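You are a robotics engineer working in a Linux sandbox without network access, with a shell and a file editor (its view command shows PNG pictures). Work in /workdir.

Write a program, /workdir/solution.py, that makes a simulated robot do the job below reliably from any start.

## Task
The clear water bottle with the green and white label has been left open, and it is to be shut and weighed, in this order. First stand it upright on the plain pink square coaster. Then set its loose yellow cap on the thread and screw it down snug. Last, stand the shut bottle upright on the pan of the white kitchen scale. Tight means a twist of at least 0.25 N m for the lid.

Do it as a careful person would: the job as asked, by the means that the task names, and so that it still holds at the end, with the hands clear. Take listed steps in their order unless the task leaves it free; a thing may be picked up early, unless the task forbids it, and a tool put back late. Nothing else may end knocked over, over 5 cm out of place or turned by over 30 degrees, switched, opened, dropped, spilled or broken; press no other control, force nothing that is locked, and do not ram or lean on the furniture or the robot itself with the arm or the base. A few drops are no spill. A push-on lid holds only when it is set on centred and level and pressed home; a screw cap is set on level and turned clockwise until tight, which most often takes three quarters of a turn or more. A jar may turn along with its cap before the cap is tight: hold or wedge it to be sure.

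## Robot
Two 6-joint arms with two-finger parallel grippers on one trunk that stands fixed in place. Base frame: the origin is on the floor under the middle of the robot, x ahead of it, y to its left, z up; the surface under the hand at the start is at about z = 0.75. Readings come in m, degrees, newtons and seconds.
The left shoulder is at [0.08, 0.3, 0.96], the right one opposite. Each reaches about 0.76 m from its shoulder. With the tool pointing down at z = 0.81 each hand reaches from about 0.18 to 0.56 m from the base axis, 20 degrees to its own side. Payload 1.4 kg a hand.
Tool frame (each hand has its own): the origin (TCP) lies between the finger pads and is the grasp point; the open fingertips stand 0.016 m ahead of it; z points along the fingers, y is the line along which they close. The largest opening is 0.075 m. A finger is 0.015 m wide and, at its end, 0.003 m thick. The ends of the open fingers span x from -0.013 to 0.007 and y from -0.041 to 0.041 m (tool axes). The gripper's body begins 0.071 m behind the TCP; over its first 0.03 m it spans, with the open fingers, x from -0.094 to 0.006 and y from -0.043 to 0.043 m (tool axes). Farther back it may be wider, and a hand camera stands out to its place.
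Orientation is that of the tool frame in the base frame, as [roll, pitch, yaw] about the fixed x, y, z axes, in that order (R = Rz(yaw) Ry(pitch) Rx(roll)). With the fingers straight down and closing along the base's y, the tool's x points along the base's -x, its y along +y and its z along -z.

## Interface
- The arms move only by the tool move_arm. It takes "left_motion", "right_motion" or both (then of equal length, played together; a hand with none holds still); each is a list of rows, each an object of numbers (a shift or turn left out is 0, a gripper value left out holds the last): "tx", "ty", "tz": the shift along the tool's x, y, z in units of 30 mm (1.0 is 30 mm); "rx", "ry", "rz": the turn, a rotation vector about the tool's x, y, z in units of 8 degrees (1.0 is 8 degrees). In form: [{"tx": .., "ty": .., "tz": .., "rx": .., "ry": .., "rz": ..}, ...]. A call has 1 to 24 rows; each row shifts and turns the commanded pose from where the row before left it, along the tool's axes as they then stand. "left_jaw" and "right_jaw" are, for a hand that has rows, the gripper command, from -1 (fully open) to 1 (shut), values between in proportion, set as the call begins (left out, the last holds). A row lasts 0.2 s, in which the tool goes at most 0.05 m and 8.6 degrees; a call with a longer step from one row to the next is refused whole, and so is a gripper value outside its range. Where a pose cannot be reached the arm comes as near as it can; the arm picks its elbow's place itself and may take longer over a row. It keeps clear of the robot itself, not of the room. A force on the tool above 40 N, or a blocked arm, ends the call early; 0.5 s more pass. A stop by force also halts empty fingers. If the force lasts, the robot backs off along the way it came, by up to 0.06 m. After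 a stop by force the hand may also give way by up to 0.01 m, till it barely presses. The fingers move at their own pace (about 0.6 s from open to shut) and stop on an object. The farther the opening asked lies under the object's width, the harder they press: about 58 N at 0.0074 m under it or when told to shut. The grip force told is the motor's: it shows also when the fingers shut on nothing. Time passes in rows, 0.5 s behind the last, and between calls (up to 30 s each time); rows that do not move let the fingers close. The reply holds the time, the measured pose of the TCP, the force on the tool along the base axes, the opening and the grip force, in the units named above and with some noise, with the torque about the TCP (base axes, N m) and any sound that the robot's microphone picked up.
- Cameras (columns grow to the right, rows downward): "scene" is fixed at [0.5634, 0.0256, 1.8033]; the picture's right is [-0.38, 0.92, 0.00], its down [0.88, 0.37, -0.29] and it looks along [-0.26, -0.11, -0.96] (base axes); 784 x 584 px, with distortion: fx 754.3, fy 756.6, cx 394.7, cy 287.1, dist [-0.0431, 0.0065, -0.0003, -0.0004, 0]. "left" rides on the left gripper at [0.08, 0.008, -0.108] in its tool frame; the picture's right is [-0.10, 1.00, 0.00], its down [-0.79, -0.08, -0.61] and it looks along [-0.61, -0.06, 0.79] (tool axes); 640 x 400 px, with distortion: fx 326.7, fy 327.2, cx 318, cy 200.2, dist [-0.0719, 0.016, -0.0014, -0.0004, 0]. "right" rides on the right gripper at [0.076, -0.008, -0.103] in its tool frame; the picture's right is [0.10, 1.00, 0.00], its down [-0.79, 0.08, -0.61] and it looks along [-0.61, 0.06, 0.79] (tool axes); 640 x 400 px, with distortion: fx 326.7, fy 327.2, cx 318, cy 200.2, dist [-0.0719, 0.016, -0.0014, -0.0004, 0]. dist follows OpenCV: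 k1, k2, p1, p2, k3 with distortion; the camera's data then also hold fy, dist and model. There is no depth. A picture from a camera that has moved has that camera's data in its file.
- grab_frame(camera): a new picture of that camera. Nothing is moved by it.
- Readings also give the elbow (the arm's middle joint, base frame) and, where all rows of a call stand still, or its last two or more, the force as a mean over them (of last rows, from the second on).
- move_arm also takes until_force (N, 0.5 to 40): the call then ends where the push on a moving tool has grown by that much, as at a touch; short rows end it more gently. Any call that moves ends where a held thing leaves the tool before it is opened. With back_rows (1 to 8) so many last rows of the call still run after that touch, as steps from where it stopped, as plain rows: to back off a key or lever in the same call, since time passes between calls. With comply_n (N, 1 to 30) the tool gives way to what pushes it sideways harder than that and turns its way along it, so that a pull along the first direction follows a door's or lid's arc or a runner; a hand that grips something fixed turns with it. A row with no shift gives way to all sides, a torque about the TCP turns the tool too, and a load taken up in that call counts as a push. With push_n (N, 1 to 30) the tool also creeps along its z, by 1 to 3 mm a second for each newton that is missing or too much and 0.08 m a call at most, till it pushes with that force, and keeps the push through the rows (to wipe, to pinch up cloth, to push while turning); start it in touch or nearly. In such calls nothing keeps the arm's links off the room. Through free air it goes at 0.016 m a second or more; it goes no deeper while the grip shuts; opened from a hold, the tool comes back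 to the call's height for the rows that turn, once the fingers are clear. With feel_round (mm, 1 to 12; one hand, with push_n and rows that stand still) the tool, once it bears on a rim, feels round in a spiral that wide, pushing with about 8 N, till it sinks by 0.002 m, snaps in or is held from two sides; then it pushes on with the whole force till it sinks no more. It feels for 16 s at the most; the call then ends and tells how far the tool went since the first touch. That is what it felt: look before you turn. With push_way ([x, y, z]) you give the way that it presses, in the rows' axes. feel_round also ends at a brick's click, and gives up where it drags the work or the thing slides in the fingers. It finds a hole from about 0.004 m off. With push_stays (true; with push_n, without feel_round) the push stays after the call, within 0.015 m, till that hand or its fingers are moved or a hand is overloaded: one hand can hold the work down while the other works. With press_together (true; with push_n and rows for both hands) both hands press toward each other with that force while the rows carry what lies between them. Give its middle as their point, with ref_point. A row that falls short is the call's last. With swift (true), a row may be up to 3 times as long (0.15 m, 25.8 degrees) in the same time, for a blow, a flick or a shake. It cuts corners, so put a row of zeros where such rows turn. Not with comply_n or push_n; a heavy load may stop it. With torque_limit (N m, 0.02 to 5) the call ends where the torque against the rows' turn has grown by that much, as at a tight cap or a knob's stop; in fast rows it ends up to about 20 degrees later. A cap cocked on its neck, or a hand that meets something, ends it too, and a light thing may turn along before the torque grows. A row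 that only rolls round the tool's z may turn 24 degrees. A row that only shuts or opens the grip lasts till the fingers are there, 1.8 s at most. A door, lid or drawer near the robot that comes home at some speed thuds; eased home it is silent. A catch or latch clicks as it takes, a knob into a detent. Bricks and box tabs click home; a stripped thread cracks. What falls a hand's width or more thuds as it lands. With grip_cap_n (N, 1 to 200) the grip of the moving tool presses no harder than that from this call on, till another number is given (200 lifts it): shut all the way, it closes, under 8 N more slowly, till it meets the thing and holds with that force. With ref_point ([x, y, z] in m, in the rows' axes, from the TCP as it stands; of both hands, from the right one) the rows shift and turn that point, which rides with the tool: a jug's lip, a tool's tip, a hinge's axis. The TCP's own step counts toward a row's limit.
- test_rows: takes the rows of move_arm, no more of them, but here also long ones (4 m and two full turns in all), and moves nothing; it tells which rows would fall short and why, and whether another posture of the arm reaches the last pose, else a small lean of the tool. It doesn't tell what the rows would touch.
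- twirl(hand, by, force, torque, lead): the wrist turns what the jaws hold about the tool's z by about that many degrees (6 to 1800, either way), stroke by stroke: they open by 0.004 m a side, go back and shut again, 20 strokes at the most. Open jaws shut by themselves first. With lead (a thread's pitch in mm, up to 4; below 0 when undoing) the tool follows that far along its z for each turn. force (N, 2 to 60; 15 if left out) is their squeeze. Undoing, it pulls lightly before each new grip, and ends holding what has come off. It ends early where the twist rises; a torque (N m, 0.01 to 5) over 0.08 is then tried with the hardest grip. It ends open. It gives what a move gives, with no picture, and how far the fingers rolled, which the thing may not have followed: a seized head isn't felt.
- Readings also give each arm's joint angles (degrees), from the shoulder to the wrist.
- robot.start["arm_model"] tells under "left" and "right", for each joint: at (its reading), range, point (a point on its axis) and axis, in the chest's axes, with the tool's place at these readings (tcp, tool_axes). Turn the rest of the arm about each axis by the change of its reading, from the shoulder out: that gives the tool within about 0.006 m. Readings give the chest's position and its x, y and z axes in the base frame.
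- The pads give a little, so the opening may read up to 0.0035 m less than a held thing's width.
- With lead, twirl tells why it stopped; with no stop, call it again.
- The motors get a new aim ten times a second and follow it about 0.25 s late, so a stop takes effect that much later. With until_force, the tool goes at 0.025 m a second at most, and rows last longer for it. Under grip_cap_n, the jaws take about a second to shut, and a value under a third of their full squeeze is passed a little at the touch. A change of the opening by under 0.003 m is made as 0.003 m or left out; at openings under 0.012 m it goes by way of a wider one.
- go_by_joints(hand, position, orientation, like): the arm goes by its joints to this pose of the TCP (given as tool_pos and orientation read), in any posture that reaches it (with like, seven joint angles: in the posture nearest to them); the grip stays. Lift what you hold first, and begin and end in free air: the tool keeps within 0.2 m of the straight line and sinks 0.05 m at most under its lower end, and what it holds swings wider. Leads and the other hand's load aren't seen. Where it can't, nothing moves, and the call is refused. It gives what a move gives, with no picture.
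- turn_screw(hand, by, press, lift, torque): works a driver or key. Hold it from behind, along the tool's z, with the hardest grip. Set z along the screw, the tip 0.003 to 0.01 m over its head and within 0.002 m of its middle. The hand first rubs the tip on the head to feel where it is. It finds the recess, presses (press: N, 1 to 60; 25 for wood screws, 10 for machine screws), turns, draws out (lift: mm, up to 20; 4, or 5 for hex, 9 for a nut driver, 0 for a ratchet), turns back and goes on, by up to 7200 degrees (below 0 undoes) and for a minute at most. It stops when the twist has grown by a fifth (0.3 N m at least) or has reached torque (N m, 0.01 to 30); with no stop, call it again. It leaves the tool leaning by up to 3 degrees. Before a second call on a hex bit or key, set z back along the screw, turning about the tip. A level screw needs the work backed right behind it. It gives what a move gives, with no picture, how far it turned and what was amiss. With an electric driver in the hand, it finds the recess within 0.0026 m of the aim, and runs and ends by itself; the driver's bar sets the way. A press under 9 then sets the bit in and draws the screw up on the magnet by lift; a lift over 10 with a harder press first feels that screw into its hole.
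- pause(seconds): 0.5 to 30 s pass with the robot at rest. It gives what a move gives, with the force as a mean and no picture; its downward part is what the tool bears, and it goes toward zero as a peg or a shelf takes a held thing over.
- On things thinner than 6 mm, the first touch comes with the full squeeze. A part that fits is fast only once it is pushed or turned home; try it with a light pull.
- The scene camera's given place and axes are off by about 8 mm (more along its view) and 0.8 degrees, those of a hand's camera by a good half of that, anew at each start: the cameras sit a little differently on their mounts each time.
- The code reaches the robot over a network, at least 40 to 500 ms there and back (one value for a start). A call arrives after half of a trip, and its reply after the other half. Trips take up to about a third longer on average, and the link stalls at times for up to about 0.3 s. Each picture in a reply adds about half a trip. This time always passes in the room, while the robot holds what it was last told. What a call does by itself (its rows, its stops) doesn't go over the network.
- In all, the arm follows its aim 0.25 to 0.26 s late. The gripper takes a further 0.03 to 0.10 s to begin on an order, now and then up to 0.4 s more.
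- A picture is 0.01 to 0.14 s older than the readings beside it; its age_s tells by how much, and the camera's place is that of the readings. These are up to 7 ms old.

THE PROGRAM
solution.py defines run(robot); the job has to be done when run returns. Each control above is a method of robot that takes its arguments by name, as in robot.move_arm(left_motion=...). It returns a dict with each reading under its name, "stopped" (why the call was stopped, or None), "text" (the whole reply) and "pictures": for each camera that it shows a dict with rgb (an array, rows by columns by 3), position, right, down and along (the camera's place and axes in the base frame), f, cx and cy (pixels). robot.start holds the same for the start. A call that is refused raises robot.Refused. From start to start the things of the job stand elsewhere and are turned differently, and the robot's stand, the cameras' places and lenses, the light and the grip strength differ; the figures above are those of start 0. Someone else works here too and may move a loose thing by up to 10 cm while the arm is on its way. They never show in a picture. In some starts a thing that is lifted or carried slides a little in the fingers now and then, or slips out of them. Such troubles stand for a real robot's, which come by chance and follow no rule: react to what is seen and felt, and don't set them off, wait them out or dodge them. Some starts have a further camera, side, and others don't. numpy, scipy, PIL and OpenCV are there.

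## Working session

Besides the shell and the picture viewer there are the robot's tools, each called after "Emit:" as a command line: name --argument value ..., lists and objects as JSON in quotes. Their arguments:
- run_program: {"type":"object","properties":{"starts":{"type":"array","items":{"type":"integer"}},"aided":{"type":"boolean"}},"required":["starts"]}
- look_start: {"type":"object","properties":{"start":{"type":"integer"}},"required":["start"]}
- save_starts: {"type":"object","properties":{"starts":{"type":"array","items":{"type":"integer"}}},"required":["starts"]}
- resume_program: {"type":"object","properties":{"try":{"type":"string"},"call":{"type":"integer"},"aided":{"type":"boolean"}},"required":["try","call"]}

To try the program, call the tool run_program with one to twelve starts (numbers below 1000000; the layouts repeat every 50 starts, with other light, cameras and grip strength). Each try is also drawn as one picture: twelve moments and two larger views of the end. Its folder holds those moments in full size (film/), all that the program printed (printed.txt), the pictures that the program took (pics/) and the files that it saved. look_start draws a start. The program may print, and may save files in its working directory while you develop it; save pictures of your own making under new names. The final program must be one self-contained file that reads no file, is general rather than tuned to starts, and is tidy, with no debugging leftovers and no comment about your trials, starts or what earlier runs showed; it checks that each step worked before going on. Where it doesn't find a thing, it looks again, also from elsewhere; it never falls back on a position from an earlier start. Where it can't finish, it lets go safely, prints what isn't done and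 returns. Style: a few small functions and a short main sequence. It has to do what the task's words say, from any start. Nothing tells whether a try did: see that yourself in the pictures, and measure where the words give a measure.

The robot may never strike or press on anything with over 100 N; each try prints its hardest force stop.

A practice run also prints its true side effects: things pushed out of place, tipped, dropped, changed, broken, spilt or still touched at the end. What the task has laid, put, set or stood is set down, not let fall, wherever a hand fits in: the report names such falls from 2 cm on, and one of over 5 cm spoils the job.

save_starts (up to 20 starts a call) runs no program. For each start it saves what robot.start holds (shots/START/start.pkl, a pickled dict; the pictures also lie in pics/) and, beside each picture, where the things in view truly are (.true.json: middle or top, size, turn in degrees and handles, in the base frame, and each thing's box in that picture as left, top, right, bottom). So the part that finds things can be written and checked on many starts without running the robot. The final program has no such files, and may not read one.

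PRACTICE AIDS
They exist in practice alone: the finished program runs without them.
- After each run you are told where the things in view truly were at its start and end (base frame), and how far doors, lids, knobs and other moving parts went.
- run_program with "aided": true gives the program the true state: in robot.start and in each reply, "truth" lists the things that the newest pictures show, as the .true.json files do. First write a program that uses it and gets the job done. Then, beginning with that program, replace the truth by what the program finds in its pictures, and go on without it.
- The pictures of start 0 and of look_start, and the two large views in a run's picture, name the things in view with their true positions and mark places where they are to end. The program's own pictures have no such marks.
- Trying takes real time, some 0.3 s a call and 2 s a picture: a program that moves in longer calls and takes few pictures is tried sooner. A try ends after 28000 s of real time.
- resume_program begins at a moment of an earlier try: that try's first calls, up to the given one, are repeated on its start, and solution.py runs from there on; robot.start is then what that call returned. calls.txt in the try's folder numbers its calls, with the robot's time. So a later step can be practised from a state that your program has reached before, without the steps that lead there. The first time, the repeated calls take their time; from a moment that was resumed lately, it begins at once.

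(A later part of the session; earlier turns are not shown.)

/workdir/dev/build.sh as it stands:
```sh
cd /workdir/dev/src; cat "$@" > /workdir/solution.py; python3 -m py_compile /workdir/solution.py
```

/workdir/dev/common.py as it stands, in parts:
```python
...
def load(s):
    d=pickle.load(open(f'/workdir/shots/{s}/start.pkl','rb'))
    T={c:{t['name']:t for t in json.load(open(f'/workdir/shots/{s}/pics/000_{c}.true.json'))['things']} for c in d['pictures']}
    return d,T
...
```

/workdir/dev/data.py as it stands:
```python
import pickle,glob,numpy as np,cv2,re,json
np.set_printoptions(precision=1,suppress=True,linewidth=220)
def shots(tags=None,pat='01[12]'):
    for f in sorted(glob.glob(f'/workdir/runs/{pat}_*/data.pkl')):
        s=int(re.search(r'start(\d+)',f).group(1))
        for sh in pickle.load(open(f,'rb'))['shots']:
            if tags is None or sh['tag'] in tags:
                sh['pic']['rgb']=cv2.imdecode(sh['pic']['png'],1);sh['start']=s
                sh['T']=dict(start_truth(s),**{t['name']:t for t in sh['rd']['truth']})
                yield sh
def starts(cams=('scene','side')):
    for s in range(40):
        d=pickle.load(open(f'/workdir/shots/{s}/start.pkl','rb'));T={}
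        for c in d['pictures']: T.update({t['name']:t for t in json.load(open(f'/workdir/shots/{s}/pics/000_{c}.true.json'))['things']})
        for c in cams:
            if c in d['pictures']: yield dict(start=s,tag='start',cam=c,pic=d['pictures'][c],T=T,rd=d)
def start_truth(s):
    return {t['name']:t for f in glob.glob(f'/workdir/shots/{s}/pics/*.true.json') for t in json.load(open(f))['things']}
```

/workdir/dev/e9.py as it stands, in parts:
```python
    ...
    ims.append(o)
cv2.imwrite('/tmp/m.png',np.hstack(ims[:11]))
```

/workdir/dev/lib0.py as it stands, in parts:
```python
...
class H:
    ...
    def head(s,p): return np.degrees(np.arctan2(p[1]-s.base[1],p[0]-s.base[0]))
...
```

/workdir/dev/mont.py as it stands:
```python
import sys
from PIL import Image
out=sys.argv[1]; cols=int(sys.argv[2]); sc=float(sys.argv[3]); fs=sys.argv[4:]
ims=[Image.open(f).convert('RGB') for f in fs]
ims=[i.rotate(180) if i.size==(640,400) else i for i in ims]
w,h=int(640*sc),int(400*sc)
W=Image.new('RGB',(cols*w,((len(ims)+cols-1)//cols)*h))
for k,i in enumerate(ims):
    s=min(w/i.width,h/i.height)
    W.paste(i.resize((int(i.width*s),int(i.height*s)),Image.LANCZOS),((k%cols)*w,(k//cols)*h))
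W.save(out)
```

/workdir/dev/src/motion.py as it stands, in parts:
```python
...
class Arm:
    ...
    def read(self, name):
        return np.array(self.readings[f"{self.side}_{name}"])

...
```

```bash
cd /workdir/dev; mkdir -p old; cp -r src old/src1; cp vt.py old/
cat > src/head.py <<'EOF'
"""Stand the bottle on the coaster, screw its cap on, and stand it on the scale.

The arms are soft and their readings are some degrees off, so every fine move is steered by
the hand cameras, which match the outlines of the things and measure them against each other.
"""
from collections import namedtuple

import cv2
import numpy as np
from scipy.spatial.transform import Rotation

TABLE, SAFE_HEIGHT = 0.75, 1.05
LABEL_LOW, LABEL_HIGH, BODY_RADIUS, GRIP_HEIGHT = 0.0615, 0.1108, 0.032, 0.105
RING_HEIGHT, RING_RADIUS, RING_HALF = 0.199, 0.0161, 0.0018
CAP_RADIUS, CAP_HALF, CAP_ROUND = 0.0154, 0.0064, 0.0008
UP = np.array([0.0, 0.0, 1.0])
RANDOM = np.random.default_rng(0)
norm = np.linalg.norm


class Trouble(Exception):
    """A step did not come off."""


def unit(heading):
    return np.array([np.cos(np.radians(heading)), np.sin(np.radians(heading)), 0.0])


def turn(vector):
    return cv2.Rodrigues(np.asarray(vector, float))[0]


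def rotvec(matrix):
    return Rotation.from_matrix(matrix).as_rotvec()


def tool_axes(heading, tilt):
    """Fingers closing level, leaning by tilt from straight down toward heading."""
    return Rotation.from_euler("ZY", [heading, -tilt], degrees=True).as_matrix() @ np.diag([-1.0, 1.0, -1.0])


def upward(pose):
    """The axis of a matched thing, whose pose is x, y, z, yaw, lean along x, lean along y."""
    return np.r_[pose[4:], 1] / norm(np.r_[pose[4:], 1])
EOF
cat > src/vision.py <<'EOF'


# Outlines: each shape lists groups of (colour channel, probes inside an edge, probes outside it).

def arc(radius, z, start, end, count):
    angles = np.radians(np.linspace(start, end, count))
    return np.c_[radius * np.cos(angles), radius * np.sin(angles), z + 0 * angles]


def across(points, sine):
    """Outward directions at points of a level circle, square to a view that looks down by that sine."""
    normals = points[:, :1] * [sine, 0, -np.sqrt(1 - sine ** 2)] + points * [0, abs(sine), 0]
    return normals / norm(normals, axis=1)[:, None]


def cap_shape(width, sine):
    low = -np.sign(sine) * CAP_HALF
    near, far = arc(CAP_RADIUS, low, -80, 80, 12), arc(CAP_RADIUS - CAP_ROUND, -low, 100, 260, 12)
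    flip = [1, 1, 1] if sine > 0 else [-1, 1, -1]
    edges = [(points, across(points, sine) * flip) for points in (near, far)]
    edges += [(np.linspace([0, s * CAP_RADIUS, -0.8 * CAP_HALF], [0, s * CAP_RADIUS, 0.6 * CAP_HALF], 6), np.array([0, s, 0])) for s in (-1, 1)]
    return [("yellow", points - width * out, points + width * out) for points, out in edges]


def ring_shape(width, sine):
    """The yellow band under the neck: a ridge along its near side, and its two ends."""
    band = arc(RING_RADIUS, 0, -75, 75, 11)
    out = across(band, sine) * (width + RING_HALF)
    ends = np.vstack([arc(RING_RADIUS, 0, -105, -75, 3), arc(RING_RADIUS, 0, 75, 105, 3)])
    wide = np.sign(ends) * [0, 1, 0]
    return [("yellow", np.vstack([band, band]), np.vstack([band + out, band - out])),
            ("yellow", ends - min(width, 0.0015) * wide, ends + width * wide)]


def label_shape(width, sine):
    """Green bottom band, thin green top line, and the white between them."""
    low, high = LABEL_LOW - GRIP_HEIGHT, LABEL_HIGH - GRIP_HEIGHT
    rim = lambda z: arc(BODY_RADIUS, z, -70, 70, 12)
    sides = lambda radius, z0, z1: np.vstack([np.linspace([0.005, s * radius, z0], [0.005, s * radius, z1], 5) for s in (-1, 1)])
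    line = max(width, 0.002) + 0.001
    return [("green", rim(low + min(width, 0.003)), rim(low - width)),
            ("green", np.vstack([rim(high), rim(high)]), np.vstack([rim(high - line), rim(high + line)])),
            ("green", sides(BODY_RADIUS - width, low + 0.0015, low + 0.004), sides(BODY_RADIUS + width, low + 0.0015, low + 0.004)),
            ("pale", sides(BODY_RADIUS - width, low + 0.025, high - 0.005), sides(BODY_RADIUS + width, low + 0.025, high - 0.005))]


def bottle_shape(width, sine):
    rise = (RING_HEIGHT - GRIP_HEIGHT) * UP
    return label_shape(width, sine) + [(c, inner + rise, outer + rise) for c, inner, outer in ring_shape(width, sine)]


def box_edges(half_x, half_y, corner, width):
    along = np.linspace(-1, 1, 7)[:, None]
    edges = [(s * half_x * np.eye(3)[0] + along * [0, half_y - corner, 0], s * np.eye(3)[0]) for s in (-1, 1)]
    edges += [(s * half_y * np.eye(3)[1] + along * [half_x - corner, 0, 0], s * np.eye(3)[1]) for s in (-1, 1)]
    return [("pale", points - width * out, points + width * out) for points, out in edges]


def coaster_shape(width, sine):
    return box_edges(0.045, 0.045, 0.008, width)


def scale_shape(width, sine):
    """The outline of the white top and the dark button at the display's end, about the middle of the pan."""
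    button, pan = np.array([-0.086, -0.055, 0]), np.array([0.018, 0, 0])
    groups = box_edges(0.11, 0.085, 0.025, width) + [("dark", button + arc(0.006, 0, 0, 315, 8), button + arc(0.016, 0, 0, 315, 8))]
    return [(channel, inner - pan, outer - pan) for channel, inner, outer in groups]


def finger_shape(width, sine):
    """Inner and outer edge of each open fingertip, in the tool's axes."""
    groups = []
    for s in (-1, 1):
        inner = np.linspace([0.002, s * 0.0378, 0.016], [-0.009, s * 0.0378, 0.016], 8)
        outer = np.linspace([0.007, s * 0.0412, 0.01], [0.007, s * 0.0441, -0.007], 8)
        out = np.array([0, s * width, 0])
        groups += [("dark", inner + out, inner - out), ("dark", outer - out, outer + out)]
    return groups


Thing = namedtuple("Thing", "name shape is_round height probe least_score")
BOTTLE = Thing("bottle", bottle_shape, True, TABLE + GRIP_HEIGHT, 0.006, 0.17)
LABEL = Thing("label", label_shape, True, TABLE + GRIP_HEIGHT, 0.006, 0.2)
RING = Thing("neck", ring_shape, True, TABLE + RING_HEIGHT, 0.003, 0.25)
CAP = Thing("cap", cap_shape, True, TABLE + CAP_HALF, 0.006, 0.35)
COASTER = Thing("coaster", coaster_shape, False, TABLE + 0.002, 0.01, 0.25)
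SCALE = Thing("scale", scale_shape, False, TABLE + 0.018, 0.016, 0.25)
FINGERS = Thing("fingertips", finger_shape, False, 0.0, 0.004, 0.35)


class View:
    """A picture as colour contrasts, in which outlines are matched."""

    def __init__(self, picture, position, axes):
        K = np.array([[picture["f"], 0, picture["cx"]], [0, picture.get("fy", picture["f"]), picture["cy"]], [0, 0, 1]])
        r, g, b = cv2.split(cv2.undistort(np.float32(picture["rgb"]), K, np.array(picture.get("dist", [0] * 5), float)))
        total = r + g + b + 60
        self.channels = {"yellow": (g - b - np.maximum(0.7 * (r - g), 2.5 * (g - r))) / total / 0.11,
                         "green": (g - r) / total / 0.1,
                         "pale": np.minimum(np.minimum(r, g), b) / (np.maximum(np.maximum(r, g), b) + 100) / 0.15,
                         "dark": -np.log(total) / 0.6}
        self.position, self.project, self.focal = position, K @ axes, picture["f"]

    def blurred(self, channel, blur):
        if (channel, blur) not in self.channels:
            self.channels[channel, blur] = cv2.GaussianBlur(self.channels[channel], (0, 0), blur)
        return self.channels[channel, blur]

    def score(self, thing, poses, width):
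        """How well the outline fits at each pose; round things are turned to face the camera."""
        rays = poses[:, :3] - self.position
        yaw = np.arctan2(-rays[:, 1], -rays[:, 0]) if thing.is_round else poses[:, 3]
        up = np.c_[poses[:, 4:], np.ones(len(poses))]
        up /= norm(up, axis=1)[:, None]
        side = np.cross(up, np.c_[np.cos(yaw), np.sin(yaw), 0 * yaw])
        side /= norm(side, axis=1)[:, None]
        frames = np.float32(self.project @ np.stack([np.cross(side, up), side, up, rays], axis=2))
        middle = rays.mean(axis=0)
        blur = round(max(0.8, 0.45 * width * self.focal / norm(middle)) * 3) / 3
        marks = []
        for channel, inner, outer in thing.shape(width, -middle[2] / norm(middle)):
            points = np.float32(np.c_[np.vstack([inner, outer]), np.ones(2 * len(inner))])
            u, v, depth = (frames.reshape(-1, 4) @ points.T).reshape(len(poses), 3, -1).transpose(1, 0, 2)
            depth = np.maximum(depth, 1e-3)
            values = cv2.remap(self.blurred(channel, blur), u / depth, v / depth, cv2.INTER_LINEAR, borderValue=np.nan)
            contrast = np.nan_to_num(np.subtract(*np.hsplit(values, 2)))
            marks.append((contrast / (0.6 + np.abs(contrast))).mean(axis=1))
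        return 0.6 * np.mean(marks, axis=0) + 0.4 * np.min(marks, axis=0)

    def refine(self, thing, pose, spread, bounds):
        """Cross-entropy search around a pose, with ever finer probes."""
        finest = 2 * norm(pose[:3] - self.position) / self.focal
        poses = pose + spread * RANDOM.normal(size=(400, 6))
        for width in np.r_[np.geomspace(max(0.8 * thing.probe, finest), finest, 10), [finest] * 10]:
            poses = np.clip(poses, *bounds)
            best = poses[np.argsort(-self.score(thing, poses, width))[:50]]
            pose = best.mean(axis=0)
            poses = pose + RANDOM.normal(size=(400, 50)) @ (best - pose) / 5.5
        return self.score(thing, pose[None], finest)[0], pose

    def match(self, thing, centre, reach, lean):
        """Score and pose of the best fit within reach of the centre and leaning by no more than lean."""
        reach = np.r_[reach * np.ones(3), np.pi * (thing in (COASTER, SCALE)), lean, lean]
        centre = np.r_[centre, 0, 0, 0]
        poses = centre + RANDOM.uniform(-1, 1, (60000, 6)) * reach * [1, 1, 1, 1, 0.3, 0.3]
        scores = np.concatenate([self.score(thing, part, thing.probe) for part in np.split(poses, 6)])
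        spread = np.minimum(reach / 3, [thing.probe] * 3 + [0.15, 1, 1])
        reach[3] *= 2
        found = []
        for _ in range(4):
            pose = poses[scores.argmax()]
            scores[norm(poses[:, :3] - pose[:3], axis=1) < reach[0] / 8] = -1
            found.append(self.refine(thing, pose, spread, (centre - reach, centre + reach)))
        return max(found, key=lambda fit: fit[0])

    def find(self, thing, centre, reach, lean=0.15):
        score, pose = self.match(thing, centre, reach, lean)
        if score < thing.least_score:
            raise Trouble(f"the {thing.name} is not where it was expected")
        return pose
EOF
cat > vt.py <<'EOF'
from data import *
import time,sys
exec(open('/workdir/dev/src/head.py').read()+open('/workdir/dev/src/vision.py').read()+open('/workdir/dev/src/draw.py').read())
NAMES={CAP:'lid',BOTTLE:'water bottle',LABEL:'water bottle',COASTER:'pink pulp coaster',SCALE:'kitchen scale pan'}
def true(sh,k):
    n=NAMES[k]
    return np.r_[sh['T'][n]['top' if k is SCALE else 'centre'][:2],k.height] if n in sh['T'] else None
def view(sh):
    p=sh['pic'];v=View(p,np.array(p['position']),np.array([p['right'],p['down'],p['along']]));v.pic=p;return v
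EOF
cat > src/draw.py <<'EOF'


def draw(view,thing,pose,text='',size=200):
    p=view.pic;K=np.array([[p['f'],0,p['cx']],[0,p['fy'],p['cy']],[0,0,1]])
    im=cv2.undistort(p['rgb'],K,np.array(p['dist'],float))[...,::-1].copy()
    ray=pose[:3]-view.position;yaw=pose[3] if not thing.is_round else np.arctan2(-ray[1],-ray[0])
    up=upward(pose);side=np.cross(up,[np.cos(yaw),np.sin(yaw),0]);F=view.project@np.c_[np.cross(side,up),side,up,ray]
    G=thing.shape(2*norm(ray)/view.focal,-ray[2]/norm(ray))
    pr=lambda X:(lambda y:y[:,:2]/y[:,2:])(np.c_[X,np.ones(len(X))]@F.T)
    a,b=pr(np.vstack([g[1] for g in G])),pr(np.vstack([g[2] for g in G]))
    c=(b.min(0)+b.max(0))/2;z=size/(np.ptp(b,axis=0).max()*1.5+6);f=-1 if im.shape[0]==400 else 1
    M=np.array([[f*z,0,size/2-f*z*c[0]],[0,f*z,size/2-f*z*c[1]]]);o=cv2.warpAffine(im,M,(size,size))
    for P,col in((a,(255,0,0)),(b,(0,0,255))):
        for q in P@M[:,:2].T+M[:,2]:
            if np.isfinite(q).all() and np.abs(q).max()<1e4: cv2.circle(o,tuple(int(round(x*8)) for x in q),8,col,-1,cv2.LINE_AA,3)
    cv2.putText(o,text,(2,12),0,.4,(0,0,0),3);cv2.putText(o,text,(2,12),0,.4,(255,255,255),1)
    return o
def sheet(ims,cols=7,name='/tmp/m.png'):
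    ims=list(ims)+[ims[0]*0]*(-len(ims)%cols);cv2.imwrite(name,np.vstack([np.hstack(ims[i:i+cols]) for i in range(0,len(ims),cols)]))
EOF
cat > e13.py <<'EOF'
from vt import *
import collections
ims=[];res=collections.defaultdict(list);t0=time.time();n=0
for sh in list(shots(['park']))+list(starts()):
    v=view(sh);hand=sh['cam'] in ('left','right')
    if hand: continue
    kind='head' if sh['pic']['position'][2]<1.6 and sh['cam']=='scene' else sh['cam']
    for k in (CAP,COASTER,SCALE):
        t=true(sh,k)
        if t is None: continue
        s,pose=v.match(k,[.46,0,t[2]],[.25,.48,0],0);n+=1
        e=np.linalg.norm(pose[:2]-t[:2]);res[k.name,kind+'/'+sh['tag']].append((sh['start'],s,e))
        if e>=.06: ims.append((s,draw(v,k,pose,f"{sh['start']} {kind} {k.name} {s:.2f}",150)))
print((time.time()-t0)/n)
for k,r in sorted(res.items()):
    ok=[x for x in r if x[2]<.06];bad=[x for x in r if x[2]>=.06]
    print(*k,'ok',len(ok),'scores',np.round(np.percentile([x[1] for x in ok] or [0],[0,15,50])*100),'err',np.round(np.percentile([x[2] for x in ok] or [0],[50,100])*1e3),'BAD',[(x[0],round(x[1]*100)) for x in bad])
sheet([o for s,o in sorted(ims,key=lambda x:-x[0])[:27]],9)
EOF
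python3 e13.py
```

```text
0.13690456637629755
cap head/park ok 5 scores [61. 66. 69.] err [10. 16.] BAD [(19, 45)]
cap head/start ok 14 scores [60. 65. 69.] err [13. 21.] BAD []
cap scene/park ok 8 scores [61. 64. 67.] err [12. 22.] BAD []
cap scene/start ok 25 scores [33. 62. 65.] err [12. 27.] BAD [(21, 30)]
cap side/park ok 8 scores [42. 46. 61.] err [ 9. 18.] BAD [(25, 44)]
cap side/start ok 17 scores [42. 59. 65.] err [ 9. 18.] BAD [(25, 44)]
coaster head/park ok 6 scores [69. 70. 71.] err [11. 16.] BAD []
coaster head/start ok 14 scores [69. 69. 70.] err [12. 21.] BAD []
coaster scene/park ok 8 scores [64. 67. 68.] err [11. 24.] BAD []
coaster scene/start ok 25 scores [41. 67. 68.] err [12. 26.] BAD [(22, 30)]
coaster side/park ok 9 scores [55. 66. 68.] err [ 9. 20.] BAD []
coaster side/start ok 18 scores [56. 65. 68.] err [ 9. 19.] BAD []
scale head/park ok 6 scores [68. 69. 71.] err [12. 19.] BAD []
scale head/start ok 14 scores [45. 66. 71.] err [12. 19.] BAD []
scale scene/park ok 8 scores [68. 69. 72.] err [12. 30.] BAD []
scale scene/start ok 25 scores [24. 33. 63.] err [13. 54.] BAD [(28, 25)]
scale side/park ok 9 scores [28. 36. 63.] err [12. 47.] BAD []
scale side/start ok 18 scores [27. 32. 58.] err [ 8. 53.] BAD []
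```

View /tmp/m.png

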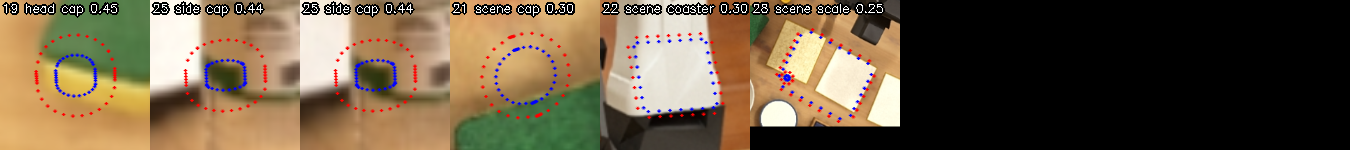

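```bash
cd /workdir/dev
cat > src/motion.py <<'EOF'


class Arm:
    """One arm with its gripper and camera. Poses are corrected by the skew that the camera has shown."""

    JOINTS = [0, 1, 3, 4, 5, 6]
    FRICTION = np.radians([0.25, 0.6, 0.55, 0.5, 0.4, 0.25])
    SPARE = np.radians([4, 4, 15, 4, 6, 4])
    STIFFNESS = np.array([80, 80, 80, 20, 10, 10.0])

    def __init__(self, robot, side, readings):
        self.robot, self.side, self.readings = robot, side, readings
        model, chest = robot.start["arm_model"][side], np.array(robot.start["chest position"])
        self.zero = np.radians(model["at"])[self.JOINTS]
        self.limits = np.radians(model["range"])[self.JOINTS].T
        self.points = np.array(model["point"])[self.JOINTS] + chest
        self.axes = np.array(model["axis"])[self.JOINTS]
        self.axes /= norm(self.axes, axis=1)[:, None]
        self.tool = np.array(model["tcp"]) + chest, Rotation.from_matrix(np.array(model["tool_axes"]).T).as_matrix()
        self.q, self.lead, self.load, self.skew = self.zero, np.zeros(6), 0.0, np.eye(3)
        self.sent = p, R = self.pose()
        picture = robot.start["pictures"][side]
        self.mount = (picture["position"] - p) @ R, camera_axes(picture) @ R
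        self.lens = self.mount[0]

    def read(self, name):
        return np.array(self.readings[f"{self.side}_{name}"])

    def pose(self):
        return self.read("tool_pos"), Rotation.from_euler("xyz", self.read("orientation"), degrees=True).as_matrix() @ self.skew

    def aim(self):
        p, R, _ = self.forward(self.q)
        return p, R @ self.skew

    def heading(self):
        return np.degrees(np.arctan2(*self.aim()[1][:2, 1] * [-1, 1]))

    def heading_to(self, point):
        return np.degrees(np.arctan2(*(point - self.points[0])[1::-1]))

    def forward(self, q):
        R, shift, points, axes = np.eye(3), np.zeros(3), [], []
        for axis, point, angle in zip(self.axes, self.points, q - self.zero):
            points.append(R @ point + shift)
            axes.append(R @ axis)
            step = turn(axis * angle)
            R, shift = R @ step, shift + R @ (point - step @ point)
        p = R @ self.tool[0] + shift
        return p, R @ self.tool[1], np.hstack([np.cross(axes, p - points), axes]).T

    def solve(self, p, R, margin=0.0):
        """Joint angles for a pose, or None where it is out of reach."""
        q, weight = self.q, np.array([1, 1, 1, 0.2, 0.2, 0.2])
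        for _ in range(30):
            at, axes, J = self.forward(q)
            error, J = weight * np.r_[p - at, rotvec(R @ (axes @ self.skew).T)], weight[:, None] * J
            if norm(error) < 5e-5:
                inside = (q > self.limits[0] + margin * self.SPARE) & (q < self.limits[1] - margin * self.SPARE)
                return q if inside.all() else None
            step = np.linalg.solve(J.T @ J + 1e-4 * np.eye(6), J.T @ error)
            q = q + step * min(1, 0.4 / np.abs(step).max())
            q[2] = max(q[2], 0.05)
        return None

    def reaches(self, p, R, margin=1.0):
        return self.solve(p, R, margin) is not None

    def line(self, p, R, speed):
        """Joint angles along an eased straight line, or along a joint move where the line leaves the reach."""
        p0, R0 = self.aim()
        spin = rotvec(R @ R0.T)
        count = int(max(norm(p - p0), 0.3 * norm(spin)) / speed / 0.2) + 2
        shares = 0.5 - 0.5 * np.cos(np.pi * np.arange(1, count + 1) / count)
        path = [self.solve(p0 + share * (p - p0), turn(share * spin) @ R0) for share in shares]
        if path[-1] is None:
            raise Trouble(f"the {self.side} hand does not reach {p.round(2)}")
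        if any(q is None for q in path):
            path = [self.q + share * (path[-1] - self.q) for share in shares]
        return path

    def rows_to(self, q):
        """Rows that bring the joints to q, leading them by their friction and by the sag under the load."""
        self.lead = np.clip(self.lead + 4 * (q - self.q), -self.FRICTION, self.FRICTION)
        self.q = q
        p, R, _ = self.forward(q + self.lead + self.load * self.forward(q)[2][2] / self.STIFFNESS)
        shift, spin = (p - self.sent[0]) @ self.sent[1], rotvec(self.sent[1].T @ R)
        self.sent = p, R
        parts = int(max(norm(shift) / 0.048, np.degrees(norm(spin)) / 8.4)) + 1
        steps = [np.r_[turn(-spin * i / parts) @ shift / 0.03, np.degrees(spin) / 8] / parts for i in range(parts)]
        return [dict(zip(("tx", "ty", "tz", "rx", "ry", "rz"), step.tolist())) for step in steps]

    def send(self, rows, **options):
        self.readings.update(self.robot.move_arm(**{f"{self.side}_motion": rows}, **options))
        if self.readings["stopped"]:
            p, R = self.pose()
            self.sent, q = (p, R @ self.skew.T), self.solve(p, R, -1.0)
            self.q = self.q if q is None else q
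            raise Trouble(f"the {self.side} arm was stopped: {self.readings['stopped']}")

    def play(self, path, **options):
        rows = [row for q in path for row in self.rows_to(q)]
        for first in range(0, len(rows), 24):
            self.send(rows[first:first + 24], **options)

    def move(self, p, R=None, speed=0.15, **options):
        self.play(self.line(p, self.aim()[1] if R is None else R, speed), **options)

    def overhead(self, p, heading):
        """A pose clear of all that stands on the table, over p or drawn back from it."""
        for back in np.arange(-0.01, 0.4, 0.01):
            point, R = np.r_[p[:2], SAFE_HEIGHT] - abs(back + 0.01) * unit(self.heading_to(p)), tool_axes(heading, 40)
            if self.reaches(point, R):
                return point, R
        raise Trouble(f"the {self.side} hand finds no way over {p.round(2)}")

    def travel(self, p, heading, tilt, speed=0.25):
        if self.aim()[0][2] < SAFE_HEIGHT - 0.03:
            self.move(*self.overhead(self.aim()[0], self.heading()), speed)
        if p[2] < SAFE_HEIGHT - 0.03:
            self.move(*self.overhead(p, heading), speed)
        self.move(p, tool_axes(heading, tilt), speed)

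    def parking(self):
        side = np.sign(self.points[0][1])
        return np.array([0.27, 0.5 * side, 1.04]), -25 * side, 15

    def park(self):
        self.travel(*self.parking())

    def grip(self, gap, force=20):
        """Set the opening, and tell the one reached."""
        self.send([{"tx": 0.0}] * (2 if gap else 7), grip_cap_n=force, **{f"{self.side}_jaw": 1 - gap / 0.0375})
        return self.read("finger_gap")

    def picture(self):
        return self.robot.grab_frame(camera=self.side)["pictures"][self.side]

    def look(self):
        picture = self.picture()
        R = camera_axes(picture).T @ self.mount[1]
        p, R = picture["position"] - R @ self.mount[0], R @ self.skew
        return View(picture, p + R @ self.lens, self.mount[1] @ R.T)

    def sight(self, thing, guess, reach):
        """Where a standing thing is. It stands upright, so the lean that it seems to have is the hand's."""
        pose = self.look().find(thing, guess, reach)
        p, R = self.pose()
        level = turn(np.cross(upward(pose), UP))
        self.skew = self.skew @ R.T @ level @ R
        return p + level @ (pose[:3] - p)

    def prepare(self):
        """Go to a known command, and find the camera's true place from the fingertips in its picture."""
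        score, pose = View(self.robot.start["pictures"][self.side], *self.mount).match(FINGERS, np.zeros(3), 0.018, 0.0)
        self.lens = self.mount[0] - pose[:3]
        p, heading, tilt = self.parking()
        R = tool_axes(heading, tilt)
        angles = Rotation.from_matrix(R).as_euler("xyz", degrees=True)
        self.readings.update(self.robot.go_by_joints(hand=self.side, position=p.tolist(), orientation=angles.tolist()))
        self.sent, self.q = (p, R), self.solve(p, R)


def camera_axes(picture):
    return np.array([picture["right"], picture["down"], picture["along"]])
EOF
cat > src/task.py <<'EOF'


SIDE_TILT, BOTTLE_WEIGHT, CARRY_HEIGHT = 76, 4.9, 0.04
OPEN = 0.075


def first(choices, what):
    for choice in choices:
        return choice
    raise Trouble(f"no hand reaches {what}")


def fanned(step, widest):
    return sorted(range(-widest, widest + 1, step), key=abs)


def views(robot, arms):
    """Views of the table from the fixed cameras, then from the free hands."""
    for name in sorted(set(robot.start["pictures"]) - {"left", "right"}):
        picture = robot.grab_frame(camera=name)["pictures"][name]
        yield View(picture, np.array(picture["position"]), camera_axes(picture)), 0.0
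    yield from hand_views(arms)


def hand_views(arms):
    for arm in arms:
        inward = -np.sign(arm.points[0][1])
        for heading in inward * np.array([30, 52, 8]):
            arm.travel(np.r_[arm.points[0][:2], 1.06] + 0.27 * unit(heading), heading, 35)
            yield arm.look(), 0.04
        arm.park()


def survey(thing, views):
    """Roughly where a thing is, wherever on the table it may be."""
    middle, reach, sure = ([0.58, 0], [0.3, 0.35], 0.22) if thing is BOTTLE else ([0.46, 0], [0.25, 0.48], 0.5)
    for view, doubt in views:
        score, pose = view.match(thing, np.r_[middle, thing.height], np.r_[reach, doubt], 3 * doubt)
        if score > sure:
            return np.r_[pose[:2], thing.height]
    raise Trouble(f"the {thing.name} is nowhere to be seen")


def side_heading(arm, point):
    """A heading from which the hand can come at the bottle, take it and lift it."""
    point = np.r_[point[:2], BOTTLE.height]
    headings = [arm.heading_to(point) + off for off in fanned(5, 70)]
    return first((h for margin in (1.0, 0.3) for h in headings
                  if all(arm.reaches(point + shift, tool_axes(h, SIDE_TILT), margin) for shift in (0.06 * UP, -0.06 * unit(h)))), "the bottle")


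def face_bottle(arm, bottle, heading):
    """Stand off from the bottle with all of it in view, and tell where it is."""
    p = np.r_[bottle[:2], 0.91] - 0.11 * unit(heading)
    if norm(arm.aim()[0] - p) > 0.1:
        arm.travel(p, heading, 52)
    else:
        arm.move(p, tool_axes(heading, 52))
    return arm.sight(BOTTLE, bottle, [0.11, 0.11, 0.04])


def grasp_bottle(arm, bottle):
    heading = side_heading(arm, bottle)
    bottle = face_bottle(arm, bottle, heading)
    for back in (0.06, 0.03, 0.0):
        arm.move(bottle - back * unit(heading), tool_axes(heading, SIDE_TILT), 0.08)
        bottle = arm.sight(LABEL, bottle, 0.025)
    if not 0.055 < arm.grip(0.0, 25) < 0.068:
        raise Trouble("the fingers missed the bottle")


def held_foot(arm):
    """Where the foot of the held bottle is."""
    pose = arm.look().find(LABEL, arm.pose()[0], [0.015, 0.015, 0.04], 0.3)
    return pose[:3] - GRIP_HEIGHT * upward(pose)


def overlook(arm, place):
    """Put the camera where it has the place and a bottle over it in view."""
    radial = arm.heading_to(place)
    spots = ((np.r_[place[:2], 1.03] - back * unit(radial + off), radial + off, 18)
             for off in fanned(10, 60) for back in np.arange(0.18, 0.4, 0.02))
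    arm.travel(*first((s for s in spots if arm.reaches(s[0], tool_axes(*s[1:]))), "a place to look from"))


def miss(arm, target, place):
    """From the foot of the bottle to the middle of the target, as one picture shows it."""
    view = arm.look()
    bottle = view.find(BOTTLE, np.r_[place[:2], BOTTLE.height + 0.03], [0.06, 0.06, 0.06], 0.2)
    return view.find(target, place, [0.13, 0.13, 0.04])[:3] - (bottle[:3] - GRIP_HEIGHT * upward(bottle))


def stand_on(holder, watcher, bottle, target, place):
    grasp_bottle(holder, bottle)
    holder.load = BOTTLE_WEIGHT
    holder.move(holder.aim()[0] + CARRY_HEIGHT * UP, speed=0.04)
    foot = held_foot(holder)
    heading = side_heading(holder, place)
    holder.move(np.r_[place[:2], BOTTLE.height + CARRY_HEIGHT], tool_axes(heading, SIDE_TILT), 0.07)
    foot = held_foot(holder)
    overlook(watcher, place)
    for _ in range(4):
        error = miss(watcher, target, place)
        if norm(error[:2]) < 0.005:
            break
        holder.move(holder.aim()[0] + error * [1, 1, 0], speed=0.04)
    holder.move(holder.aim()[0] + (error[2] - 0.003) * UP, speed=0.02)
    holder.load = 0.0
    holder.move(holder.aim()[0], speed=0.02)
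    holder.grip(OPEN)
    bottle = holder.sight(LABEL, holder.pose()[0], 0.025)
    holder.move(bottle - 0.06 * unit(heading), speed=0.05)
    bottle = face_bottle(holder, bottle, heading)
    error = miss(watcher, target, place)
    return bottle


def run(robot):
    readings = dict(robot.start)
    left, right = Arm(robot, "left", readings), Arm(robot, "right", readings)
    left.prepare()
    right.prepare()
    coaster = survey(COASTER, views(robot, [left]))
    bottle = survey(BOTTLE, hand_views([right, left]))
    bottle = stand_on(right, left, bottle, COASTER, coaster)
    left.park()
    scale = survey(SCALE, views(robot, [left]))
    bottle = stand_on(right, left, bottle, SCALE, scale)
EOF
cat > src/debug.py <<'EOF'


import pickle,sys,traceback
np.set_printoptions(precision=1,suppress=True,linewidth=200)
LOG=[];IMS=[];STATE={'T':{}};MOVES=[]
NAMES={'cap':'lid','bottle':'water bottle','label':'water bottle','neck':'water bottle','coaster':'pink pulp coaster','scale':'kitchen scale pan'}
def _wrap():
    vi,vm,snd,run0=View.__init__,View.match,Arm.send,run
    def init(self,picture,*a):
        vi(self,picture,*a);self.pic=picture;self.args=a;self.cam=STATE.get('cam','')
    def match(self,thing,centre,reach,lean):
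        s,pose=vm(self,thing,centre,reach,lean);T=STATE['T'];t=T.get(NAMES.get(thing.name));fn=sys._getframe(1)
        while fn.f_code.co_name in('find','sight','match'): fn=fn.f_back
        err=''
        if t:
            c=np.array(t.get('centre') or t['top'],float)+UP*{'bottle':-.0015,'label':-.0015,'neck':.0925}.get(thing.name,0);err=f"err{(pose[:3]-c)*1e3} tilt {t.get('tilt')}"
        print(f"{len(LOG):3d} {self.cam[:2]} {fn.f_code.co_name} {thing.name} {s:.2f} d{(pose[:3]-centre)*1e3} lean{np.degrees(pose[4:])} {err}")
        pic=dict(self.pic);pic['png']=cv2.imencode('.png',pic.pop('rgb'))[1]
        LOG.append(dict(pic=pic,args=self.args,cam=self.cam,fn=fn.f_code.co_name,thing=thing.name,centre=centre,reach=reach,lean=lean,score=s,pose=pose,T=dict(T),rd=STATE.get('rd')))
        IMS.append(draw(self,thing,pose,f"{len(LOG)-1} {self.cam[:2]} {thing.name} {s:.2f}",160))
        return s,pose
    def send(self,rows,**o):
        try: snd(self,rows,**o)
        finally:
            STATE['rd']={k:v for k,v in self.readings.items() if k not in('pictures','arm_model','truth')}
            for t in self.readings.get('truth',[]): STATE['T'][t['name']]=t
            qm=self.solve(*self.pose(),-1)
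            MOVES.append(dict(side=self.side,q=self.q,qm=qm,lead=self.lead,load=self.load,J=self.forward(self.q)[2],rd=STATE['rd'],o=o,T=dict(STATE['T']),fn=[f.name for f in traceback.extract_stack()[-6:-1]]))
            if self.load or o: print('    ',self.side[0],'t%.0f'%self.readings['time_s'],'lag',(self.pose()[0]-self.aim()[0])*1e3,np.degrees(rotvec(self.pose()[1]@self.aim()[1].T)),'gap %.1f'%(self.read('finger_gap')*1e3),'tz',self.read('torque')[2],[(n[:3],STATE['T'][n]['centre'][2],STATE['T'][n].get('tilt')) for n in('water bottle','lid') if n in STATE['T']])
            extra=[l for l in self.readings['text'].split('\n') if any(w in l.lower() for w in('sound','heard','thud','click','crack','short'))]
            if extra: print('TEXT',extra)
    class Proxy:
        def __init__(s,r): s.r=r
        def __getattr__(s,n): return getattr(s.r,n)
        def grab_frame(s,camera):
            d=s.r.grab_frame(camera=camera);STATE['cam']=camera
            for t in d.get('truth',[]): STATE['T'][t['name']]=t
            return d
    def run1(robot):
        for t in robot.start.get('truth',[]): STATE['T'][t['name']]=t
        try: run0(Proxy(robot))
        except Exception: print(traceback.format_exc()[-700:])
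        pickle.dump(dict(log=LOG,moves=MOVES),open('log.pkl','wb'));sheet(IMS,10,'fits.png');print('.\n'*TAIL)
    View.__init__,View.match,Arm.send=init,match,send
    return run1
TAIL=0
run=_wrap()
EOF
cat > mk.sh <<'EOF'
bash /workdir/dev/build.sh head.py vision.py motion.py task.py draw.py debug.py
EOF
bash mk.sh
```

```text
(no output)
```

Emit:
run_program --starts '[0]' --aided true

```text
start 0: the program ran to its end; ended at 15 s after 12 calls; force stops 0; side effects: none; picture: runs/014_start0/film.png
truly, at the start (base frame, m): water bottle middle [0.532, -0.047, 0.856], turned -176.0 degrees; pink pulp coaster middle [0.388, 0.084, 0.751], turned -73.0 degrees; kitchen scale pan top [0.448, -0.239, 0.768], turned -90.0 degrees; kitchen scale tare button middle [0.344, -0.294, 0.769], slid to -0.0 (shut 0.0, open 0.002); kitchen scale middle [0.43, -0.239, 0.759], turned -90.0 degrees; lid middle [0.43, 0.231, 0.756], turned -90.0 degrees; pink cards in an open sleeve middle [0.37, -0.45, 0.751], turned -90.0 degrees; sponge middle [0.6, 0.215, 0.766]; rough cream art board middle [0.605, 0.36, 0.751], turned -88.0 degrees; blue wave gift box lid middle [0.59, -0.49, 0.779], turned -88.0 degrees; blue wave gift box middle [0.59, -0.49, 0.77], turned -88.0 degrees; blank art board middle [0.61, 0.51, 0.751], turned -92.0 degrees; rinsing bowl middle [0.78, 0.23, 0.784], turned -90.0 degrees; dish of rice paste middle [0.78, 0.39, 0.761], turned -90.0 degrees; blank art board middle [0.61, 0.66, 0.751], turned -87.0 degrees
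truly, at the end (base frame, m): water bottle middle [0.532, -0.047, 0.856], turned -176.0 degrees; pink pulp coaster middle [0.388, 0.084, 0.751], turned -73.0 degrees; kitchen scale pan top [0.448, -0.239, 0.768], turned -90.0 degrees; kitchen scale middle [0.43, -0.239, 0.759], turned -90.0 degrees; kitchen scale tare button middle [0.344, -0.294, 0.769], slid to -0.0 (shut 0.0, open 0.002); sponge middle [0.6, 0.215, 0.766]; lid middle [0.43, 0.231, 0.756], turned -90.0 degrees; rinsing bowl middle [0.78, 0.23, 0.784], turned -90.0 degrees; pink cards in an open sleeve middle [0.37, -0.45, 0.751], turned -90.0 degrees; rough cream art board middle [0.605, 0.36, 0.751], turned -88.0 degrees; blank art board middle [0.61, 0.51, 0.751], turned -92.0 degrees; blue wave gift box lid middle [0.59, -0.49, 0.779], turned -88.0 degrees; blue wave gift box middle [0.59, -0.49, 0.77], turned -88.0 degrees
truly, parts that move: kitchen scale tare button slides from 0 (shut) to 2 (open) mm: -0 at the start, -0 to -0 on the way, -0 at the end
  0  prepare fingertips 0.63 d[ 1.9  1.2 -6.6] lean[0. 0.] 
  1  prepare fingertips 0.50 d[-10.2  -0.3  12. ] lean[0. 0.] 
  2 sc survey coaster 0.70 d[-60.6  77.9   0. ] lean[0. 0.] err[11.4 -6.1  1. ] tilt 0
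  3 ri survey bottle 0.33 d[-47.3 -27.   16.9] lean[-0.8  0.8] err[ 0.7 20.  17.4] tilt 0
  4 ri face_bottle bottle 0.45 d[ -0.2 -10.2  14.7] lean[-4.  -0.1] err[ 0.5  9.8 15.2] tilt 0
  5 ri grasp_bottle label 0.56 d[ 1.3 -3.1  6.6] lean[-2.6 -0. ] err[-1.1  6.6 15. ] tilt 0
  6 ri grasp_bottle label 0.22 d[-17.1 -16.5   4.7] lean[-8.5 -8.6] err[-17.9  -9.9  17.4] tilt 0
R, coaster)
  File "solution.py", line 463, in stand_on
    grasp_bottle(holder, bottle)
    ~~~~~~~~~~~~^^^^^^^^^^^^^^^^
  File "solution.py", line 435, in grasp_bottle
    arm.move(bottle - back * unit(heading), tool_axes(heading, SIDE_TILT), 0.08)
    ~~~~~~~~^^^^^^^^^^^^^^^^^^^^^^^^^^^^^^^^^^^^^^^^^^^^^^^^^^^^^^^^^^^^^^^^^^^^
  File "solution.py", line 311, in move
    self.play(self.line(p, self.aim()[1] if R is None else R, speed), **options)
              ~~~~~~~~~^^^^^^^^^^^^^^^^^^^^^^^^^^^^^^^^^^^^^^^^^^^^^
  File "solution.py", line 281, in line
    raise Trouble(f"the {self.side} hand does not reach {p.round(2)}")
<run_path>.Trouble: the right hand does not reach [ 0.5 -0.1  0.9]
```

```bash
cd /workdir; ls runs/014_start0/pics; python3 dev/mont.py /tmp/a.png 2 1 $(ls runs/014_start0/pics/*right.png | tail -4); python3 - <<'EOF'
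from PIL import Image
a=Image.open('/tmp/a.png');b=Image.open('/workdir/runs/014_start0/fits.png')
W=Image.new('RGB',(1280,a.height+b.height));W.paste(a,(0,0));W.paste(b,(0,a.height));W.save('/tmp/m.png')
EOF
```

```text
000_left.json
000_left.png
000_right.json
000_right.png
000_scene.json
000_scene.png
003_scene.json
003_scene.png
005_right.json
005_right.png
009_right.json
009_right.png
012_right.json
012_right.png
014_right.json
014_right.png
```

View /tmp/m.png

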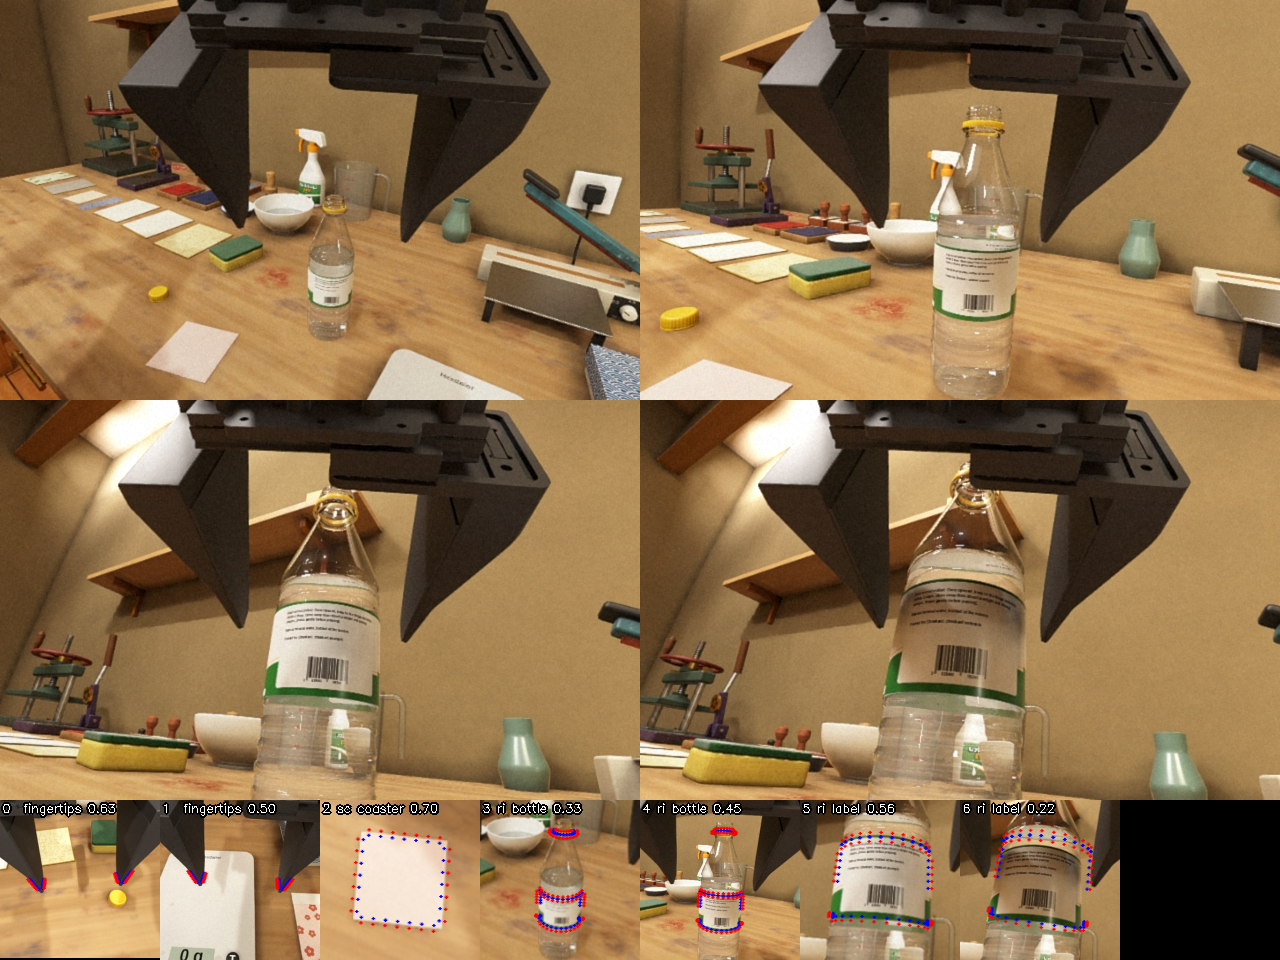

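```bash
cd /workdir/dev
cat >> vt.py <<'EOF'
THINGS={t.name:t for t in (BOTTLE,LABEL,RING,CAP,COASTER,SCALE,FINGERS)}
def logs(pat):
    for f in sorted(glob.glob(f'/workdir/runs/{pat}*/log.pkl')):
        for i,e in enumerate(pickle.load(open(f,'rb'))['log']):
            e['run']=f.split('/')[3].replace('_start','s');e['i']=i;yield e
def lview(e):
    p=dict(e['pic'],rgb=cv2.imdecode(e['pic']['png'],1));v=View(p,*e['args']);v.pic=p;return v
EOF
cat > e15.py <<'EOF'
from vt import *
E=list(logs('014'));ims=[]
for e in E[5:7]:
    v=lview(e)
    ims+=[np.uint8(np.clip(128+80*v.channels['green'],0,255))[::-1,::-1],np.uint8(np.clip(50*v.channels['pale'],0,255))[::-1,::-1]]
    for i in range(4):
        s,p=v.match(LABEL,e['centre'],e['reach'],.07);print(round(s,2),(p[:3]-e['centre'])*1e3,np.degrees(p[4:]))
sheet(ims,2)
EOF
python3 e15.py
```

```text
0.56 [ 1.3 -3.1  6.6] [-2.6 -0.1]
0.56 [ 1.3 -3.1  6.6] [-2.6 -0. ]
0.56 [ 1.3 -3.1  6.6] [-2.6 -0.1]
0.56 [ 1.3 -3.1  6.6] [-2.5 -0. ]
0.23 [-15.4 -15.1   0.9] [-1.2 -1.9]
0.21 [-18.1 -16.2   1.7] [-3.8 -3.8]
0.21 [-18.1 -16.2   1.7] [-3.7 -3.7]
0.21 [-18.1 -16.2   1.8] [-3.8 -3.9]
```

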